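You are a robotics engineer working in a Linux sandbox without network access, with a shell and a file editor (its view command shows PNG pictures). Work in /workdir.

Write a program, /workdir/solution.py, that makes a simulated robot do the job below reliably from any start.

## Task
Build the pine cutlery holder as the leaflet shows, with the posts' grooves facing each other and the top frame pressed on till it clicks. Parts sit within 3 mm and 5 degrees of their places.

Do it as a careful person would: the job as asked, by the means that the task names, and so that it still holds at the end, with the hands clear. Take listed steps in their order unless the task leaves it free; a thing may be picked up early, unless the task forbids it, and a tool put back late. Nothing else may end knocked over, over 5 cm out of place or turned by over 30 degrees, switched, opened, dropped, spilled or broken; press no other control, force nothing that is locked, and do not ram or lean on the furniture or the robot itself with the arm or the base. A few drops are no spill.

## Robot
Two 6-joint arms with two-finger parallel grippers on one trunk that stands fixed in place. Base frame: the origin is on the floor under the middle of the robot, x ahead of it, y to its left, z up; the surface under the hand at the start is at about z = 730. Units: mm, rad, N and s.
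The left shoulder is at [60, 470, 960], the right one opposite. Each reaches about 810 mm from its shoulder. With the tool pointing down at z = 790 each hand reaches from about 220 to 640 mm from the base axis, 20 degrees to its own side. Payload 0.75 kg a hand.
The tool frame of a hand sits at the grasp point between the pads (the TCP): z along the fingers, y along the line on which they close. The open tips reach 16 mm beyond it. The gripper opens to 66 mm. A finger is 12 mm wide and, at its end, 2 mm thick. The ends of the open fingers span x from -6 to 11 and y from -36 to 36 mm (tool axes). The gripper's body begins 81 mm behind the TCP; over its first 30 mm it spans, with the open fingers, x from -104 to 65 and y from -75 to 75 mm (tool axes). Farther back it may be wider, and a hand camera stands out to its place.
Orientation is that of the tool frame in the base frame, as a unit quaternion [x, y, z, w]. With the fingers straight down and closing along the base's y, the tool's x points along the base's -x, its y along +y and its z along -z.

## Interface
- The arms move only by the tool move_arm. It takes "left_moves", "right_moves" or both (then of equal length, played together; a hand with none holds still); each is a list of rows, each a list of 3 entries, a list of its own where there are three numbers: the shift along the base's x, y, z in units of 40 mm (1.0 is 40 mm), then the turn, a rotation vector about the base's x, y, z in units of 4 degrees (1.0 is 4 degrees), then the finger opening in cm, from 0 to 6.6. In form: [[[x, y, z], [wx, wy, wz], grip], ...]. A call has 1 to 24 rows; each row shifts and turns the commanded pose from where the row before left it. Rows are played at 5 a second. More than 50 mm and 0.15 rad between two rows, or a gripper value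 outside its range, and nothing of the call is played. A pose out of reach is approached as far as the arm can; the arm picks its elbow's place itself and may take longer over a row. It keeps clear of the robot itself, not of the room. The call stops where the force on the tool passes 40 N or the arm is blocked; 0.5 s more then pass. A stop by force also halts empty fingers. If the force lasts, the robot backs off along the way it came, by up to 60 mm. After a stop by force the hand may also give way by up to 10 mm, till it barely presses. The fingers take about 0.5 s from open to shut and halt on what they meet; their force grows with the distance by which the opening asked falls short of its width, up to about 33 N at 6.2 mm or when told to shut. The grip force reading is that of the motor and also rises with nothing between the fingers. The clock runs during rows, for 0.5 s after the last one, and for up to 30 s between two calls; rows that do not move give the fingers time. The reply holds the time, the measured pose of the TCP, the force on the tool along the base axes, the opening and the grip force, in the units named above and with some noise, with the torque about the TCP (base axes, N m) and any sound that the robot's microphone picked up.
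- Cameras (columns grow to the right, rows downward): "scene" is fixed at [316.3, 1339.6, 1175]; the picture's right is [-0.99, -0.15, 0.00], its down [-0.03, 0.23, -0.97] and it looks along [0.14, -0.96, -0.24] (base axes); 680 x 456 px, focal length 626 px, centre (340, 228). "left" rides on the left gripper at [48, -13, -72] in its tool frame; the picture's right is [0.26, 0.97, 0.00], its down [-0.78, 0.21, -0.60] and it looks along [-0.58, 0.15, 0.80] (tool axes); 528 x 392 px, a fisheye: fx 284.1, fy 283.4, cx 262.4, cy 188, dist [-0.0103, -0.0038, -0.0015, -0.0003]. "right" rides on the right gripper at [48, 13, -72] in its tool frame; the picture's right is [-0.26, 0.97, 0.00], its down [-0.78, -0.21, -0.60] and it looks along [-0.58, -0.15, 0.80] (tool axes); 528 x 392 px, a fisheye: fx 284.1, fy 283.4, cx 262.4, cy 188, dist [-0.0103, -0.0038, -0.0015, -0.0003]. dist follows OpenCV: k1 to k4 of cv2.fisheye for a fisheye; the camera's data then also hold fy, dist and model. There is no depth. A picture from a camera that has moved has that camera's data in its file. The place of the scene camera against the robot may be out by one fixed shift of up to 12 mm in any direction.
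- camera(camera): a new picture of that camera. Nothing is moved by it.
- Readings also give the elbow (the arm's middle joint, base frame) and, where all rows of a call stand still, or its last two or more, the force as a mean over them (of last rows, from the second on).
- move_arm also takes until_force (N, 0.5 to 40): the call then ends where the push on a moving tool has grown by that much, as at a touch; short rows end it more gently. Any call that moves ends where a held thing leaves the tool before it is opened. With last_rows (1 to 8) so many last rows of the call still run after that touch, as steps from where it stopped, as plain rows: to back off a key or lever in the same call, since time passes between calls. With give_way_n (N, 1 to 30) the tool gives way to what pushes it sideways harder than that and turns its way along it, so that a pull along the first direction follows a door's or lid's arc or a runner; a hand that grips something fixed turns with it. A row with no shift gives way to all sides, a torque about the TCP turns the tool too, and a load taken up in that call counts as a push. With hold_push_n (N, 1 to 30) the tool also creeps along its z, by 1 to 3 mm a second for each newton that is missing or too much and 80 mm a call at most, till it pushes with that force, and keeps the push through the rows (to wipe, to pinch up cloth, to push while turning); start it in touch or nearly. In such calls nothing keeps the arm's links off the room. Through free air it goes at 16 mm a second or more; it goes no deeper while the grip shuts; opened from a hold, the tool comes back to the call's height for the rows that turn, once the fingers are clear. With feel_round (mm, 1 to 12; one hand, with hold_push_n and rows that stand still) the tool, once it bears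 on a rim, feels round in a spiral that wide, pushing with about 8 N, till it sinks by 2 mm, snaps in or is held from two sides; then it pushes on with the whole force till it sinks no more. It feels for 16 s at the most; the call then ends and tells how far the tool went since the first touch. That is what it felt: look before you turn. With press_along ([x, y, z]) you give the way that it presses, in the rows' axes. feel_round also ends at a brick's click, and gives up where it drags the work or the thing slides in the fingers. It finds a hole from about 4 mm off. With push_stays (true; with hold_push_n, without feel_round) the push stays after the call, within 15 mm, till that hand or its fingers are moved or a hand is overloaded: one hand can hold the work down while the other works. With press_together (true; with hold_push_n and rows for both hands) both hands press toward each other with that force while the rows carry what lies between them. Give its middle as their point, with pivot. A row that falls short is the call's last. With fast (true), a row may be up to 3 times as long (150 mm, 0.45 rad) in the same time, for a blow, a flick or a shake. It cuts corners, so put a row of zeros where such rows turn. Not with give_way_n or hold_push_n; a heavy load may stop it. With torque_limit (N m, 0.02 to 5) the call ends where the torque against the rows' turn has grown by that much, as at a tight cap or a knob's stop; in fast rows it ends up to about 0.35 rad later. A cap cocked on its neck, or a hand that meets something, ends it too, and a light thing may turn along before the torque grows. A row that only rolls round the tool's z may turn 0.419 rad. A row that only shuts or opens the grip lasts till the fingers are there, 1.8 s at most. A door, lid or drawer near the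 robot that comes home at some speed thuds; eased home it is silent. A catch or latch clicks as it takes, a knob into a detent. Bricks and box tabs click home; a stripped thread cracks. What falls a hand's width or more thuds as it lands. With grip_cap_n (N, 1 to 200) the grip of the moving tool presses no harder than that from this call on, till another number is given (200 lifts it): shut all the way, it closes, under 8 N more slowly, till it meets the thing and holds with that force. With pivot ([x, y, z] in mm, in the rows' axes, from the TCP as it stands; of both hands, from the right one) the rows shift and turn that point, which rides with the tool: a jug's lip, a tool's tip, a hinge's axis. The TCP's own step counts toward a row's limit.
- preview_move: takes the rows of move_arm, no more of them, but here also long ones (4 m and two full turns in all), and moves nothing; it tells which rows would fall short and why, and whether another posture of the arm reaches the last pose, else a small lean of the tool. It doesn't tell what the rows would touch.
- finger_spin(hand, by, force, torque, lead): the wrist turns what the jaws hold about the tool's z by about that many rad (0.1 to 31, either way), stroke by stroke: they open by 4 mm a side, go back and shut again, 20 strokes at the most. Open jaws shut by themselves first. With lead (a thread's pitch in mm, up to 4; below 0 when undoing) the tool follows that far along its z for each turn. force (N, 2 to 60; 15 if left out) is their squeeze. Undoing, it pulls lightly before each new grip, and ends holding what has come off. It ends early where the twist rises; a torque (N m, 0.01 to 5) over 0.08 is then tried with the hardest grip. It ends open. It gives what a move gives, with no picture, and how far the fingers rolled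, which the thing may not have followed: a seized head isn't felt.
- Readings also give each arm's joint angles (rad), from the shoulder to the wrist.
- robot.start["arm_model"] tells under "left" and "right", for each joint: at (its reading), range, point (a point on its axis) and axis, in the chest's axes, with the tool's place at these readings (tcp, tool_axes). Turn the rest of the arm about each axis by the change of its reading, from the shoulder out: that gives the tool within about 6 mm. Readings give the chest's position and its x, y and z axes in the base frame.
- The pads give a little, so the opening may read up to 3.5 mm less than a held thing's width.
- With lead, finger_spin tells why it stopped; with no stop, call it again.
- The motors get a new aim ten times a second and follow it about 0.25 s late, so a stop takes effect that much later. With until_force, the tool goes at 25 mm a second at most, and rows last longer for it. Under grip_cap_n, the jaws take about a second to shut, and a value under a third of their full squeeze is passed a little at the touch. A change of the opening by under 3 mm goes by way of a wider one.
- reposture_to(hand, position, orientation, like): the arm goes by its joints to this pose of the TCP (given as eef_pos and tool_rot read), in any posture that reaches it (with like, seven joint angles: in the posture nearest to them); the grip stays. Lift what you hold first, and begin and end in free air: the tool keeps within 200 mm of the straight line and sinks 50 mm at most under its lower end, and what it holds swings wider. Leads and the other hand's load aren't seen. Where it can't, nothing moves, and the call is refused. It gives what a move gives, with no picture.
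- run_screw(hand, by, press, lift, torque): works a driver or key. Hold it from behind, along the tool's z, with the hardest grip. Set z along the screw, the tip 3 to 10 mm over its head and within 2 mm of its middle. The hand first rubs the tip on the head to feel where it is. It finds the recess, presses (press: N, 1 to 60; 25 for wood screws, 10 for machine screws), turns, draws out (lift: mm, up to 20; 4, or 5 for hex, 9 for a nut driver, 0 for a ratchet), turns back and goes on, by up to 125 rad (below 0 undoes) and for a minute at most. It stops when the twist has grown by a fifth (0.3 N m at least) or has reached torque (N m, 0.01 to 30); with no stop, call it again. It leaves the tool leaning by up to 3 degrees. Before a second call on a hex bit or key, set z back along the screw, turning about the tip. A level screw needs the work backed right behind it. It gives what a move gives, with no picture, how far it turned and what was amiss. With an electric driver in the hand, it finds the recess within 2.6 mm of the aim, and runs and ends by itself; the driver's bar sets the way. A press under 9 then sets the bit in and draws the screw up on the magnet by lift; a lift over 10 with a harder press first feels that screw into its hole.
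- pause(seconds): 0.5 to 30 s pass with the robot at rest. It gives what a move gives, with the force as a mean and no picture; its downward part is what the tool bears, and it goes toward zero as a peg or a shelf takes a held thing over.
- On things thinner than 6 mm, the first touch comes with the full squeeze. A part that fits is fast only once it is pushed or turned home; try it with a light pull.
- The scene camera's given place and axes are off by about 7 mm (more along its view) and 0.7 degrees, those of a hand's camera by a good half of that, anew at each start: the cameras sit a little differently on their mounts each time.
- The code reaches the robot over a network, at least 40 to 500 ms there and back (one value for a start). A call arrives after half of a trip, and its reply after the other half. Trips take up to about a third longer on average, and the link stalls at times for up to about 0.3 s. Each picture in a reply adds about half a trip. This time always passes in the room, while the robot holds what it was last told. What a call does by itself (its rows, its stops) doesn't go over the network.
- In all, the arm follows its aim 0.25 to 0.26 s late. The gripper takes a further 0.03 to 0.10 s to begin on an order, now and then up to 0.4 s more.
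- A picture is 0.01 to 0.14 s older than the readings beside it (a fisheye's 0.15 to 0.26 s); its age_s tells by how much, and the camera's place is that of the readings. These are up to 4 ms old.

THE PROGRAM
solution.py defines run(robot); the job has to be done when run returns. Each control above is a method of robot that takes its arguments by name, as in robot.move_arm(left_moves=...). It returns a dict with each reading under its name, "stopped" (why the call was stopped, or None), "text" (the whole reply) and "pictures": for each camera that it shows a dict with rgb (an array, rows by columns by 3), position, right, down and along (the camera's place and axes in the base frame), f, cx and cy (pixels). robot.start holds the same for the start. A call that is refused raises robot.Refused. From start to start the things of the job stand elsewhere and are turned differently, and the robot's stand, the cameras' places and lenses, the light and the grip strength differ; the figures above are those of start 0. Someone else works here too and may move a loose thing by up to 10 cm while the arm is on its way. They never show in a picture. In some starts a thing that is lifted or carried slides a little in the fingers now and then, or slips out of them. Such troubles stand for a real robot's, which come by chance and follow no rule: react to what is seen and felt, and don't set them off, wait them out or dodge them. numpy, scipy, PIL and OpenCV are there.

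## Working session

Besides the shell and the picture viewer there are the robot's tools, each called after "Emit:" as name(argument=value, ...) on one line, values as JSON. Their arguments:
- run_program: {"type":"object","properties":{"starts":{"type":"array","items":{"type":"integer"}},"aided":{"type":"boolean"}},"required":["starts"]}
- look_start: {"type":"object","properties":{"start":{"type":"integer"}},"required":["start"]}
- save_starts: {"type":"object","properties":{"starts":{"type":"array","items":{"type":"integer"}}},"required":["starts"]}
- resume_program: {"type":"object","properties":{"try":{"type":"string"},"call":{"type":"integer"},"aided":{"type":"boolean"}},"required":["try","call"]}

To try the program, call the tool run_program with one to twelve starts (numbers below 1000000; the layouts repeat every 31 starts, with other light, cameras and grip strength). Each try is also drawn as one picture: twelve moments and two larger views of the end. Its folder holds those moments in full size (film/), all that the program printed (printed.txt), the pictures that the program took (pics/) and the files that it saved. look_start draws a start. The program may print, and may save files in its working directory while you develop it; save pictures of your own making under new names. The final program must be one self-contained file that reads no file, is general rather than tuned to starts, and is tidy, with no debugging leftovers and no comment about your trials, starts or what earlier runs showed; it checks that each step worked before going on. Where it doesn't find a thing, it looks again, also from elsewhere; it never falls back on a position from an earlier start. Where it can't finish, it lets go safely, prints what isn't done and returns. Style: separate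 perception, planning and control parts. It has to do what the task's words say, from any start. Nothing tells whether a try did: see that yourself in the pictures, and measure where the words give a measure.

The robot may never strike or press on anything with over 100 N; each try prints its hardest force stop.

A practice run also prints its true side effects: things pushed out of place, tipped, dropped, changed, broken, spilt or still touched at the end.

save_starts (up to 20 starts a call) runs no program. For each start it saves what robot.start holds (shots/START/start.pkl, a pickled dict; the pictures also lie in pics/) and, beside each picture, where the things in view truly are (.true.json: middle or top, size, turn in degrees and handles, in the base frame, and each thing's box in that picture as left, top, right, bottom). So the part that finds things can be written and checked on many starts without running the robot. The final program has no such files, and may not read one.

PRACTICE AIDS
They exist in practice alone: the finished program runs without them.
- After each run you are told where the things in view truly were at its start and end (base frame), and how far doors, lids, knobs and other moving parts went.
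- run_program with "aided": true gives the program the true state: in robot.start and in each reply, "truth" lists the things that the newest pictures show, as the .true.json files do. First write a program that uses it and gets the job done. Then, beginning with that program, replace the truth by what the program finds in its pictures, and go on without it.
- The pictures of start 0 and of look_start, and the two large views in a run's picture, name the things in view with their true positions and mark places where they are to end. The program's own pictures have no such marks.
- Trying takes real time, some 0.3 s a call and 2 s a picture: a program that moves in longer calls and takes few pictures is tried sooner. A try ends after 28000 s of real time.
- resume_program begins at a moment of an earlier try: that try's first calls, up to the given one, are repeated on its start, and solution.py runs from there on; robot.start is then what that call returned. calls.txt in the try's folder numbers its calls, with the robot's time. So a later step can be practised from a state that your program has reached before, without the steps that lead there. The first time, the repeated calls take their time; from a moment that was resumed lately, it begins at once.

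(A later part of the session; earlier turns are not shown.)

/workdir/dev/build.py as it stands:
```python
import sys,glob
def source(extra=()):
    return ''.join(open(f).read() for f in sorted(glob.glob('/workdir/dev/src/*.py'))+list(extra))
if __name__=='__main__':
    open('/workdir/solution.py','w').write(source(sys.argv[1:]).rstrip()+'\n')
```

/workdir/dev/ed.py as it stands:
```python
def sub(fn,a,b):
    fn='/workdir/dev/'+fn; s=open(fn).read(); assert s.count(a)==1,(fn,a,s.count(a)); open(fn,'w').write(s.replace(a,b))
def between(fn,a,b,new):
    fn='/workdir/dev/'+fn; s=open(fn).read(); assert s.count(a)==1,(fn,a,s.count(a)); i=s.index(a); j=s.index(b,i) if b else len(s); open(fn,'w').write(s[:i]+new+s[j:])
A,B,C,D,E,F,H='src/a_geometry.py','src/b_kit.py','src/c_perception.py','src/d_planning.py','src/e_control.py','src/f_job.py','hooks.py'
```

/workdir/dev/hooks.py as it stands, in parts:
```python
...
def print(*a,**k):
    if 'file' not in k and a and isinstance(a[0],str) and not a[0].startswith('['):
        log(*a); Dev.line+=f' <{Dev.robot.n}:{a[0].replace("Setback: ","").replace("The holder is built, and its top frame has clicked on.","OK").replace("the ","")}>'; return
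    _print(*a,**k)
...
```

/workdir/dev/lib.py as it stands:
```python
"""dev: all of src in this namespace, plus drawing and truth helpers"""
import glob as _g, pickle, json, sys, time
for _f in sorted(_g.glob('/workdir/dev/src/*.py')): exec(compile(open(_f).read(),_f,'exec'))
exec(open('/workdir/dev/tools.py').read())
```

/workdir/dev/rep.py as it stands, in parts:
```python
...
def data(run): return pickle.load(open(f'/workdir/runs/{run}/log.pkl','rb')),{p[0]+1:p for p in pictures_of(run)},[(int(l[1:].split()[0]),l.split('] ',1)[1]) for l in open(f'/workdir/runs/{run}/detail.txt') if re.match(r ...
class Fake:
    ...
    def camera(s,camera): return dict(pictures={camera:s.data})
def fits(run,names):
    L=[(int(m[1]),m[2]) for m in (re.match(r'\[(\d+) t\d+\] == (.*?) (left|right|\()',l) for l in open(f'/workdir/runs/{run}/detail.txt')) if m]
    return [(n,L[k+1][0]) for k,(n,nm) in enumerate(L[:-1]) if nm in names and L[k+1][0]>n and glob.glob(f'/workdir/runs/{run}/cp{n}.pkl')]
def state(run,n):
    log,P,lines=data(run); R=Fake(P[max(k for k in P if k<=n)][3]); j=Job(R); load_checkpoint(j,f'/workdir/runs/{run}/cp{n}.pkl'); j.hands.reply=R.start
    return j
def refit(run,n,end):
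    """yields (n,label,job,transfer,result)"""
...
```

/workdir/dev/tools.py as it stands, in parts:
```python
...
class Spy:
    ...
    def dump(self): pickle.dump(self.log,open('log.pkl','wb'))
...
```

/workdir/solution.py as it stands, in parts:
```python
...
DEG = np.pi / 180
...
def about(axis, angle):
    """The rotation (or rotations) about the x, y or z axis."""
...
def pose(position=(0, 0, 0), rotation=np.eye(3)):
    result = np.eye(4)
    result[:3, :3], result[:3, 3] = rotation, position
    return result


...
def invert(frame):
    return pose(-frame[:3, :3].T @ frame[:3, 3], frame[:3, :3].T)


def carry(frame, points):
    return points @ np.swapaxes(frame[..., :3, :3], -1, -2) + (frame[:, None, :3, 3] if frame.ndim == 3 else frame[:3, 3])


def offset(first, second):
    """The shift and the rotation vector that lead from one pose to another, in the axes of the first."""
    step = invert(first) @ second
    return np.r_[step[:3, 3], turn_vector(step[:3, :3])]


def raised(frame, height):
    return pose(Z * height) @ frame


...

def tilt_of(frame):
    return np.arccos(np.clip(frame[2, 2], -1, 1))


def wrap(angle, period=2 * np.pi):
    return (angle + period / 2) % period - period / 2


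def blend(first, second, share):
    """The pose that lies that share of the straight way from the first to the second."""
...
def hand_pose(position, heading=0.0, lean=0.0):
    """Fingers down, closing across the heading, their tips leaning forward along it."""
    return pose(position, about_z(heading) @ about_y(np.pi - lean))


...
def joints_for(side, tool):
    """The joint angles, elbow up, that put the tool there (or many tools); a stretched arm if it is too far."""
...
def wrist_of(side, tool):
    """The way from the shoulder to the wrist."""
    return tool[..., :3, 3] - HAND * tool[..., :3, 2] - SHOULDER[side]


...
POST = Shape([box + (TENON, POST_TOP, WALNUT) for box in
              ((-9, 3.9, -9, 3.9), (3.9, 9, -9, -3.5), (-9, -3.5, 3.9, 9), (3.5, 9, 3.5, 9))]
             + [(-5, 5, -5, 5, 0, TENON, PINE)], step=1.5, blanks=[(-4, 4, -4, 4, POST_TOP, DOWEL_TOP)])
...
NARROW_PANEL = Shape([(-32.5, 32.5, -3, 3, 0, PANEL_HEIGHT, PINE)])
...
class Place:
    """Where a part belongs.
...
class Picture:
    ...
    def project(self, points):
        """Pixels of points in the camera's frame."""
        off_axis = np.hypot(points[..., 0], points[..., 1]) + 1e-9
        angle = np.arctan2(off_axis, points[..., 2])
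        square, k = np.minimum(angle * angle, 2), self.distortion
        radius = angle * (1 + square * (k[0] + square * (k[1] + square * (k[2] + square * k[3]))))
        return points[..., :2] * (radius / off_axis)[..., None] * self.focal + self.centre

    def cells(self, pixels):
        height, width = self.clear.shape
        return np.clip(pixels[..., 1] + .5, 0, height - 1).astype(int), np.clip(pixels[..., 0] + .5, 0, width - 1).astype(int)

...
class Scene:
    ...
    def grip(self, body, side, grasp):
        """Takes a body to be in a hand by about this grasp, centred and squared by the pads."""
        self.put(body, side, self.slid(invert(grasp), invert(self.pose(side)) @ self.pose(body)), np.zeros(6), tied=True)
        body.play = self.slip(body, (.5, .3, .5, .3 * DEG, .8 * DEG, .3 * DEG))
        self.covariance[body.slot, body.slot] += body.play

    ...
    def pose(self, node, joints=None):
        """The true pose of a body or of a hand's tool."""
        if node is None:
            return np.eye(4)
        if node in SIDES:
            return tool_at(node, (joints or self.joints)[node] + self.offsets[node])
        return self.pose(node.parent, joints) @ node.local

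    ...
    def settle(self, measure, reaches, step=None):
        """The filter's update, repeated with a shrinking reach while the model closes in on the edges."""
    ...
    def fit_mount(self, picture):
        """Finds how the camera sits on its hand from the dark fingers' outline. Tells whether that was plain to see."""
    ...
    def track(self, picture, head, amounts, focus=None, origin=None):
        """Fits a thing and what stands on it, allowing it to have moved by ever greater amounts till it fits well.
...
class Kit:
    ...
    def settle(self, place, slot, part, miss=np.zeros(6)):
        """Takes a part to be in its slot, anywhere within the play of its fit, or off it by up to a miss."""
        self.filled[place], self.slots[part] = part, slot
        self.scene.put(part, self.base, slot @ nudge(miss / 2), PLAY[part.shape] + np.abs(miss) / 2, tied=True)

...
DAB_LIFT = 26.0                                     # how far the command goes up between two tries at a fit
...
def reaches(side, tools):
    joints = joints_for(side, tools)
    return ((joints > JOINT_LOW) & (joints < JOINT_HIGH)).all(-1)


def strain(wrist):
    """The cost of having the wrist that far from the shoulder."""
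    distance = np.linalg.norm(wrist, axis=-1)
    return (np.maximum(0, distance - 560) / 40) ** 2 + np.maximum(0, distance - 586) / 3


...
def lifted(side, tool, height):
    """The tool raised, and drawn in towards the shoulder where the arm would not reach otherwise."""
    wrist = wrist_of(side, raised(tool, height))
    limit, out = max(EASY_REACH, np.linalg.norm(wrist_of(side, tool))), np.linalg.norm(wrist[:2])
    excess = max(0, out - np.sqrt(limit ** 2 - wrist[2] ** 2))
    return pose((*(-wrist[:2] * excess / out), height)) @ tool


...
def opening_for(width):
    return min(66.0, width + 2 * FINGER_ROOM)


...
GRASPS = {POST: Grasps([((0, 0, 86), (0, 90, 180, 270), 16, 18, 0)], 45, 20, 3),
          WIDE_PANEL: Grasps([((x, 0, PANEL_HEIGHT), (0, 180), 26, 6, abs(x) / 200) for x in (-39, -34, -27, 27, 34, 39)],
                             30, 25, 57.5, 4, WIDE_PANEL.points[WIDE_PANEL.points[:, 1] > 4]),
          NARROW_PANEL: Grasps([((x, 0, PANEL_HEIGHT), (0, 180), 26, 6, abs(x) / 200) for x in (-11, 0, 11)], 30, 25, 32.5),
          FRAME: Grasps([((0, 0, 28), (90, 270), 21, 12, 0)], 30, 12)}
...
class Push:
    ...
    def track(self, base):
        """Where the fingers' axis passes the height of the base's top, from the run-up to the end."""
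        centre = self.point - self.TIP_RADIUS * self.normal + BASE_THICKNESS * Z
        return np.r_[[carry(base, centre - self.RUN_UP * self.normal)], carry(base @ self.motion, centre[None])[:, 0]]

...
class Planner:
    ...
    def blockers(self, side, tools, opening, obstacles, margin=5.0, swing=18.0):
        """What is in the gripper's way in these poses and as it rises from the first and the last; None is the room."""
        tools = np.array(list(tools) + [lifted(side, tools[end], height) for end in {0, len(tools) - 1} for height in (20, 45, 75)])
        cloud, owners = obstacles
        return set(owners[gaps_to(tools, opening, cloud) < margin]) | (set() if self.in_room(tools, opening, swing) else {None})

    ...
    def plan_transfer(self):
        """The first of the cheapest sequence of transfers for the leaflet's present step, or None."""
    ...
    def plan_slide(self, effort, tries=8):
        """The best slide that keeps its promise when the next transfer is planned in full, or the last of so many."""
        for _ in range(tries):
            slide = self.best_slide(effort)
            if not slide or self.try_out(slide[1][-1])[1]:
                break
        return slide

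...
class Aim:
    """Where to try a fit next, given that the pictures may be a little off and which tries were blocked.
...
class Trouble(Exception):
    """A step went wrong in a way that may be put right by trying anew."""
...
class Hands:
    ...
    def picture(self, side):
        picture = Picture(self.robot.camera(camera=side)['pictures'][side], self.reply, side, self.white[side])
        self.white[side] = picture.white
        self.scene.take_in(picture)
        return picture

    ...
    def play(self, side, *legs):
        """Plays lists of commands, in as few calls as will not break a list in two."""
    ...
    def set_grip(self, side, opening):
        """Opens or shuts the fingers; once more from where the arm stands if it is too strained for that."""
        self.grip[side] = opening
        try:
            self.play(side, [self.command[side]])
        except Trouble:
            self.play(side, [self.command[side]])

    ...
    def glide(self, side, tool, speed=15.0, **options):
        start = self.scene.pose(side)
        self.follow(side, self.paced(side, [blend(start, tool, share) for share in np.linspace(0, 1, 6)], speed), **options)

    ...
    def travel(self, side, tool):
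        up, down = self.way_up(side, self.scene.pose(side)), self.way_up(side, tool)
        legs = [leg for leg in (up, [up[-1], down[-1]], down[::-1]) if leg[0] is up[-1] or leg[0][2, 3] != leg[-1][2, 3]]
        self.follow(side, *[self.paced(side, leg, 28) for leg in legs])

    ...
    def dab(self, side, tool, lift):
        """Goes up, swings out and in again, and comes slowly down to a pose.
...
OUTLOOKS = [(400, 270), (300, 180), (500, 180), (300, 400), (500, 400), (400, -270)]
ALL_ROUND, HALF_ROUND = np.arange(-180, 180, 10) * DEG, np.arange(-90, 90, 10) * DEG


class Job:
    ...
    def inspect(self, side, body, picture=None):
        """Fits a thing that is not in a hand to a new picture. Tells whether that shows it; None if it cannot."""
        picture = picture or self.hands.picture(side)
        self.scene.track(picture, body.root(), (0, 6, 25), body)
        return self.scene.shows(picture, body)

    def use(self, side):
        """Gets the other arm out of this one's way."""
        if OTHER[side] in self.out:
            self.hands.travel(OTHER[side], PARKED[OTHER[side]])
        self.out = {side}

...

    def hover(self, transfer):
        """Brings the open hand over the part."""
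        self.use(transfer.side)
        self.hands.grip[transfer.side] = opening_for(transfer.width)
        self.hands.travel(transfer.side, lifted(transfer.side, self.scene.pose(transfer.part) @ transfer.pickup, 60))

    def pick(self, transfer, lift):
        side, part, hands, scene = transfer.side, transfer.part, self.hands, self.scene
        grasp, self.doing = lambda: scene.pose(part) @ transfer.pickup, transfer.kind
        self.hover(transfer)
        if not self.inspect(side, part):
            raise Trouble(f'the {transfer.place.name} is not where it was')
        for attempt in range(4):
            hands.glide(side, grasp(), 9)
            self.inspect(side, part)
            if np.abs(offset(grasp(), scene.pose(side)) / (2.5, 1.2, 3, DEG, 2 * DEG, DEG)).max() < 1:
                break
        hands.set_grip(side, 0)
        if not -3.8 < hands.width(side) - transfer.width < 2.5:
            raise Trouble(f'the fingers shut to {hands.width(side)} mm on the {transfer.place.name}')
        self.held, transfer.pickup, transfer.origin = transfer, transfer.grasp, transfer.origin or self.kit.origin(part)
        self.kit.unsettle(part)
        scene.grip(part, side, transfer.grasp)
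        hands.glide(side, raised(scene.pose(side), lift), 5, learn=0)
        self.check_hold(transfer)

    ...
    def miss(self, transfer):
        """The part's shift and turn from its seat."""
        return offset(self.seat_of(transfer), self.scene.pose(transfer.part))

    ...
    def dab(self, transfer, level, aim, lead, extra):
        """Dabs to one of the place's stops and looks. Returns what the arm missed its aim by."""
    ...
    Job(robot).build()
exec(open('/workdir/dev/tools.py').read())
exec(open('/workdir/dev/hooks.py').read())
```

View /workdir/view/a.png

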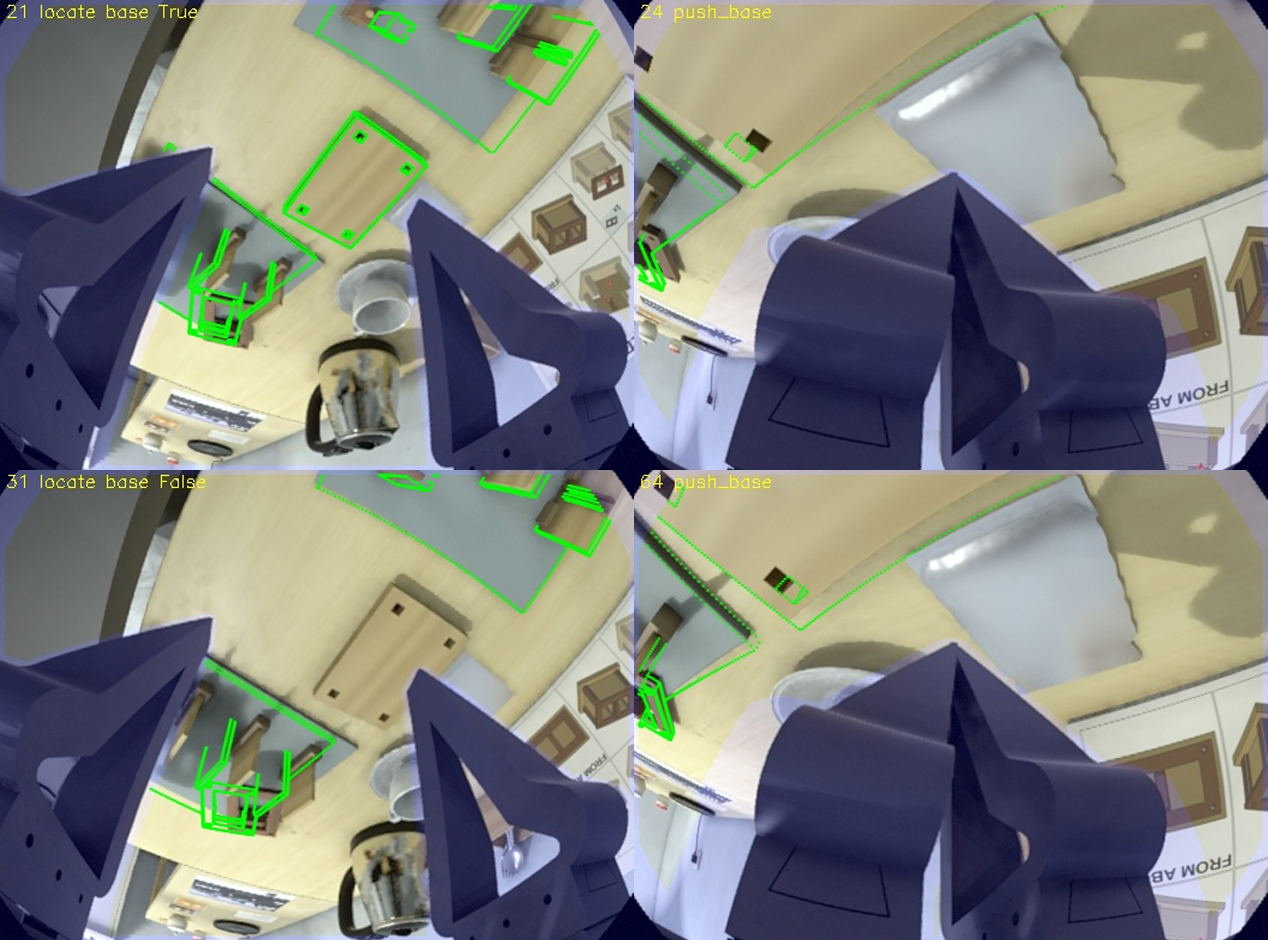

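```bash
cd /workdir/dev; python - <<'EOF'
from ed import *
sub(F,'''    def pick(self, transfer, lift):
        side, part, hands, scene = transfer.side, transfer.part, self.hands, self.scene
        grasp, self.doing = lambda: scene.pose(part) @ transfer.pickup, transfer.kind
        self.hover(transfer)
        if not self.inspect(side, part):
            raise Trouble(f'the {transfer.place.name} is not where it was')
        for attempt in range(4):
            hands.glide(side, grasp(), 9)
            self.inspect(side, part)
            if np.abs(offset(grasp(), scene.pose(side)) / (2.5, 1.2, 3, DEG, 2 * DEG, DEG)).max() < 1:
                break
        hands.set_grip(side, 0)
''','''    def close_in(self, transfer, height, tolerance):
        """Moves the open hand and looks, till it is within a tolerance of being so high above its grasp."""
        for _ in range(4):
            tool = self.over_grasp(transfer, height)
            if np.abs(offset(tool, self.scene.pose(transfer.side)) / tolerance).max() < 1:
                return
            self.hands.glide(transfer.side, tool, 9)
            if self.inspect(transfer.side, transfer.part) is False:
                raise Trouble(f'the {transfer.place.name} is not between the fingers')

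    def pick(self, transfer, lift):
        side, part, hands, scene = transfer.side, transfer.part, self.hands, self.scene
        self.doing = transfer.kind
        self.hover(transfer)
        if not self.inspect(side, part):
            raise Trouble(f'the {transfer.place.name} is not where it was')
        self.close_in(transfer, HOVER, (12, 7, 20, 8 * DEG, 8 * DEG, 10 * DEG))
        self.close_in(transfer, 0, (2.5, 1.2, 3, DEG, 2 * DEG, DEG))
        hands.set_grip(side, 0)
''')
sub(F,'''    def hover(self, transfer):
        """Brings the open hand over the part."""
        self.use(transfer.side)
        self.hands.grip[transfer.side] = opening_for(transfer.width)
        self.hands.travel(transfer.side, lifted(transfer.side, self.scene.pose(transfer.part) @ transfer.pickup, 60))
''','''    def over_grasp(self, transfer, height):
        return lifted(transfer.side, self.scene.pose(transfer.part) @ transfer.pickup, height)

    def hover(self, transfer):
        """Brings the open hand over the part."""
        self.use(transfer.side)
        self.hands.grip[transfer.side] = opening_for(transfer.width)
        self.hands.travel(transfer.side, self.over_grasp(transfer, HOVER))
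''')
sub(F,'''ALL_ROUND, HALF_ROUND = np.arange(-180, 180, 10) * DEG, np.arange(-90, 90, 10) * DEG
''','''ALL_ROUND, HALF_ROUND = np.arange(-180, 180, 10) * DEG, np.arange(-90, 90, 10) * DEG
HOVER = 60.0        # how high above its grasp a hand stops for a look
''')
EOF
python build.py; cd ..; python - <<'EOF'
import ast,re,collections,importlib.util,numpy as np
src=open('/workdir/solution.py').read()
tree=ast.parse(src)
words=collections.Counter(re.findall(r'[A-Za-z_][A-Za-z_0-9]*',src))
names=[n.name for n in ast.walk(tree) if isinstance(n,(ast.FunctionDef,ast.ClassDef))]
names+=[t.id for n in tree.body if isinstance(n,ast.Assign) for tt in n.targets for t in ast.walk(tt) if isinstance(t,ast.Name)]
print('used once:',[n for n in names if words[n]<2])
attrs={n.attr for n in ast.walk(tree) if isinstance(n,ast.Attribute) and isinstance(n.ctx,ast.Store)}
loads={n.attr for n in ast.walk(tree) if isinstance(n,ast.Attribute) and isinstance(n.ctx,ast.Load)}
print('attrs never read:',attrs-loads)
for f in [n for n in ast.walk(tree) if isinstance(n,ast.FunctionDef)]:
    st={n.id for n in ast.walk(f) if isinstance(n,ast.Name) and isinstance(n.ctx,ast.Store)}|{a.arg for a in f.args.args}
    ld={n.id for n in ast.walk(f) if isinstance(n,ast.Name) and isinstance(n.ctx,ast.Load)}
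    u=st-ld-{'_','self'}
    if u: print(f.name,u)
print('open/exec:',re.findall(r'\b(?:open|exec|eval)\(.*',src), 'truth' in src, 'max line',max(map(len,src.split('\n'))), 'lines',src.count('\n'))
print(re.findall(r'.*print\(.*',src))
spec=importlib.util.spec_from_file_location('s','/workdir/solution.py'); m=importlib.util.module_from_spec(spec); spec.loader.exec_module(m)
rng=np.random.default_rng(0); worst=0
for _ in range(2000):
    t=m.hand_pose((rng.uniform(200,700),rng.uniform(-300,500),rng.uniform(750,850)),rng.uniform(-3,3),rng.uniform(-.5,.8))
    worst=max(worst,np.abs(m.lifted('left',t,0)-t).max())
print('lifted(0) differs by',worst)
EOF
tail -5 solution.py
```

```text
used once: ['tilt_of', 'wrap']
attrs never read: set()
open/exec: [] False max line 153 lines 2074
['        print(f"Not done: {\', \'.join(undone)}." if undone else \'The holder is built, and its top frame has clicked on.\')', "            print(f'Setback: {trouble}.')"]
lifted(0) differs by 1.1368683772161603e-13
    return False


def run(robot):
    Job(robot).build()
```

```bash
cd /workdir/dev; python - <<'EOF'
from ed import *
sub(A,'''def tilt_of(frame):
    return np.arccos(np.clip(frame[2, 2], -1, 1))


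def wrap(angle, period=2 * np.pi):
    return (angle + period / 2) % period - period / 2


''','')
open('tools.py','a').write('''
def tilt_of(frame): return np.arccos(np.clip(frame[2, 2], -1, 1))
def wrap(angle, period=2 * np.pi): return (angle + period / 2) % period - period / 2
''')
EOF
python build.py; cp ../solution.py /tmp/before.py; awk 'length>130 {print FILENAME":"FNR": "$0}' src/*.py; awk 'length>120' src/*.py | wc -l
```

```text
src/b_kit.py:181:     [Place('wide panel', WIDE_PANEL, slots_at(0, j * HOLE_Y, BASE_THICKNESS, 90 + 90 * j), ends(55.5), BETWEEN_POSTS) for j in (-1, 1)],
src/b_kit.py:182:     [Place('end panel', NARROW_PANEL, slots_at(i * HOLE_X, 0, BASE_THICKNESS, 90, -90), ends(30.5), BETWEEN_POSTS) for i in (-1, 1)],
src/b_kit.py:194:     np.array([(-1.5, 0, 16), (8, 0, 16), (8.5, 2, 16), (-1.5, 2, 16), (-26, 7, -53), (-26, 30, -50), (17, 5.5, -38), (19.7, 26, -39)]),
src/c_perception.py:302:         index = index[picture.clear[cells][index] | ~fingers_hide(camera.local[:3, 3], carry(camera.local, seen[index]), picture.opening[picture.side])]
src/c_perception.py:402:         for root in sorted({body.root() for body in bodies}, key=lambda root: (np.trace(covariance[root.slot, root.slot]), root.name)):
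src/c_perception.py:407:         self.settle(lambda reach: [self.edge_rows(picture, body, index, reach) for body, index in shown.items() if len(index) > 3],
src/c_perception.py:418:         beyond, within = (light[picture.cells(picture.project(carry(invert(camera.local), points + s * outward) - shifts[:, None]))]
src/c_perception.py:441:         return len(offsets), np.average(np.clip((1.3 - np.abs(offsets)) / .8, 0, 1) * (plain > .1), weights=np.minimum(lengths, 20)), tint
src/c_perception.py:516: PLAY = {POST: spread(.5, .3, .3, 1.5), WIDE_PANEL: spread(.6, .3, .3, .4), NARROW_PANEL: spread(.6, .3, .3, .6), FRAME: spread(1, 2, 1, .6)}
src/d_planning.py:77:             rays = np.array([carry(invert(tool), np.outer((-1, 1), corner * X)) for tool in self.tools]) - camera_mount('left')[:3, 3]
src/d_planning.py:90: TIPPINGS = [(pose(), 0.0)] + [(pose(rotation=about(0, sign * 3 * DEG)) @ pose(70 * Z) @ pose(rotation=about(0, sign * more * DEG)) @ pose(-70 * Z), cost)
src/d_planning.py:163:         things = [(body, carry(self.scene.pose(body), body.shape.skin)) for body in self.scene.bodies() if body.parent not in SIDES]
src/d_planning.py:165:         return np.concatenate([cloud for _, cloud in things]), np.repeat([owner for owner, _ in things], [len(cloud) for _, cloud in things])
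src/d_planning.py:176:         tools = np.array(list(tools) + [lifted(side, tools[end], height) for end in {0, len(tools) - 1} for height in (20, 45, 75)])
src/d_planning.py:199:             twist = np.abs(joints_for(side, high)[:, 5]) + np.abs(joints_for(side, self.scene.pose(part) @ GRASPS[part.shape].tools)[:, 5])
src/d_planning.py:202:                         for index in np.flatnonzero(reaches(side, tools) & reaches(side, raised(high, DAB_LIFT - 10)) & np.isfinite(costs))]
src/d_planning.py:208:             transfer.blockers = (self.blockers(side, [self.scene.pose(transfer.part) @ transfer.pickup], opening, obstacles, swing=0)
src/d_planning.py:209:                                  | self.blockers(side, [self.scene.pose(transfer.holder) @ transfer.slot @ transfer.grasp], opening, obstacles))
src/d_planning.py:295:         bulges = np.array(list(itertools.product((0, 18, 36), (0, -18, 18, -36, 36), [0])))[:, None] * np.sin(np.pi * shares) ** .5
src/d_planning.py:313:                 merits = (gains - .15 * (handle.cost + strain(wrist_of(side, tools)).max(1))) * steady * reaches(side, raised(tools, 20)).all(1)
src/d_planning.py:380:         scale = np.repeat((1, 2.2, 4), (350, 400, 250))[:, None] * (*(.25 + .2 * self.play), .25 / max(np.abs(place.mates).max(), 30))
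src/d_planning.py:398:         good = max(self.shares(miss[self.LEVEL] - self.point, gate.play).max(), np.abs(miss[3:5]).max() / (2 * DEG)) < self.tolerance
src/e_control.py:203:         self.play(side, [pose(point) @ upright(0, 0, 0, angle * DEG) @ pose(-point) @ self.command[side] for angle in (2, 4, 0, -4, -2, 0)])
src/f_job.py:204:         if self.scene.track(picture or self.hands.picture(transfer.side), transfer.part, amounts, origin=invert(transfer.grasp)) is False:
src/f_job.py:227:         self.hands.dab(transfer.side, self.tool_for(transfer, stop, aim.at(0) + lead), DAB_LIFT + max(0, transfer.place.hover - stop))
69
```

```bash
cd /workdir/dev; python - <<'EOF'
import glob,re
# (file, unique piece of the line, text before which to break, text whose end column gives the indent)
jobs=[('b_kit',"[Place('wide panel'",' for j in','    ['),
('b_kit',"[Place('end panel'",' for i in','    ['),
('b_kit',"np.array([(-1.5, 0, 16)",' (-26, 7, -53)','np.array(['),
('c_perception',"index = index[picture.clear",' | ~fingers_hide','index = index['),
('c_perception',"for root in sorted(",' key=lambda','sorted('),
('c_perception',"self.settle(lambda reach: [self.edge_rows",' for body, index','lambda reach: ['),
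('c_perception',"return len(offsets), np.average",' weights=','np.average('),
('c_perception',"PLAY = {POST",' NARROW_PANEL','PLAY = {'),
('d_planning',"rays = np.array([carry(invert(tool)",' for tool in','np.array(['),
('d_planning',"TIPPINGS = [",' @ pose(rotation=about(0, sign * more',' + [('),
('d_planning',"things = [(body, carry",' for body in','things = ['),
('d_planning',"return np.concatenate([cloud for",' [len(cloud)','np.repeat('),
('d_planning',"tools = np.array(list(tools)",' for end in',' + ['),
('d_planning',"for index in np.flatnonzero(reaches(side, tools)",' & np.isfinite','flatnonzero('),
('d_planning',"good = max(self.shares",' np.abs(miss[3:5])','good = max('),
('e_control',"self.play(side, [pose(point)",' for angle in','(side, ['),
('f_job',"self.hands.dab(transfer.side",' DAB_LIFT','hands.dab('),
]
for f,key,at,ind in jobs:
    p=f'src/{f}.py'; L=open(p).read().split('\n'); ks=[k for k,l in enumerate(L) if key in l]; assert len(ks)==1,(key,ks)
    l=L[ks[0]]; i=l.index(at); col=l.index(ind)+len(ind)
    L[ks[0]]=l[:i]+'\n'+' '*col+l[i+1:]; open(p,'w').write('\n'.join(L))
EOF
python build.py; python -c "
import ast; print('same tree:',ast.dump(ast.parse(open('/tmp/before.py').read()))==ast.dump(ast.parse(open('/workdir/solution.py').read())))"
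python - <<'EOF'
from ed import *
sub(C,'''        beyond, within = (light[picture.cells(picture.project(carry(invert(camera.local), points + s * outward) - shifts[:, None]))]
                          for s in (1.2, -1.2))
''','''        flanks = [carry(invert(camera.local), points + s * outward) - shifts[:, None] for s in (1.2, -1.2)]
        beyond, within = (light[picture.cells(picture.project(flank))] for flank in flanks)
''')
sub(D,'''            twist = np.abs(joints_for(side, high)[:, 5]) + np.abs(joints_for(side, self.scene.pose(part) @ GRASPS[part.shape].tools)[:, 5])
''','''            twist = sum(np.abs(joints_for(side, end)[:, 5]) for end in (high, self.scene.pose(part) @ GRASPS[part.shape].tools))
''')
sub(D,'''            transfer.blockers = (self.blockers(side, [self.scene.pose(transfer.part) @ transfer.pickup], opening, obstacles, swing=0)
                                 | self.blockers(side, [self.scene.pose(transfer.holder) @ transfer.slot @ transfer.grasp], opening, obstacles))
''','''            start = self.scene.pose(transfer.part) @ transfer.pickup
            end = self.scene.pose(transfer.holder) @ transfer.slot @ transfer.grasp
            transfer.blockers = (self.blockers(side, [start], opening, obstacles, swing=0)
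                                 | self.blockers(side, [end], opening, obstacles))
''')
sub(D,'''        bulges = np.array(list(itertools.product((0, 18, 36), (0, -18, 18, -36, 36), [0])))[:, None] * np.sin(np.pi * shares) ** .5
''','''        detours = np.array(list(itertools.product((0, 18, 36), (0, -18, 18, -36, 36), [0])))
        bulges = detours[:, None] * np.sin(np.pi * shares) ** .5
''')
sub(D,'''                merits = (gains - .15 * (handle.cost + strain(wrist_of(side, tools)).max(1))) * steady * reaches(side, raised(tools, 20)).all(1)
''','''                within_reach = reaches(side, raised(tools, 20)).all(1)
                merits = (gains - .15 * (handle.cost + strain(wrist_of(side, tools)).max(1))) * steady * within_reach
''')
sub(D,'''        scale = np.repeat((1, 2.2, 4), (350, 400, 250))[:, None] * (*(.25 + .2 * self.play), .25 / max(np.abs(place.mates).max(), 30))
''','''        usual = (*(.25 + .2 * self.play), .25 / max(np.abs(place.mates).max(), 30))
        scale = np.repeat((1, 2.2, 4), (350, 400, 250))[:, None] * usual
''')
sub(F,'''        if self.scene.track(picture or self.hands.picture(transfer.side), transfer.part, amounts, origin=invert(transfer.grasp)) is False:
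''','''        picture = picture or self.hands.picture(transfer.side)
        if self.scene.track(picture, transfer.part, amounts, origin=invert(transfer.grasp)) is False:
''')
EOF
python build.py; awk 'length>130 {print FILENAME":"FNR": "$0}' src/*.py; cp -r src src_049
cat > t59.py <<'EOF'
from rep import *
# smoke test of the edited code on recorded data: camera mount, planner, one tracked fit
run='048_start342'; log,P,lines=data(run)
p=P[15]; j=Job(Fake(p[3])); j.hands.robot.data=p[2]; pic=j.hands.picture('left'); print('mount',j.scene.fit_mount(pic),j.scene.cameras['left'].local[:3,3].round(1))
for n,end in fits(run,['corner post','wide panel'])[2:5]:
    j=state(run,n); t=j.planner.plan_transfer(); s=j.planner.plan_slide(.2)
    print(n,t.place.name,t.side,round(t.cost,2),bool(s),Aim(t.place).guesses.std(0).round(3),j.over_grasp(t,HOVER)[:3,3].round())
    print([(w,r) for k,w,j,t,r in refit(run,n,n+16)])
EOF
python t59.py; python build.py; md5sum ../solution.py; grep -c "exec(" ../solution.py
```

```text
same tree: True
mount True [ 50.3 -10.1 -72.3]
114 corner post right 0.72 True [0.99 0.96 0.02] [378.  53. 885.]
[('pick', True), ('pick', True), ('pick', True), ('pick', True)]
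211 corner post left 0.12 False [0.99 0.96 0.02] [378. 116. 884.]
[('pick', True), ('pick', True), ('pick', True), ('pick', True), ('carry_over', True), ('carry_over', True)]
275 wide panel left 1.44 False [1.5  0.86 0.01] [463. 115. 876.]
[('pick', True), ('pick', True), ('pick', True), ('pick', True), ('carry_over', True)]
06072ae21f3fa597c4a643e72386524e  ../solution.py
0
```

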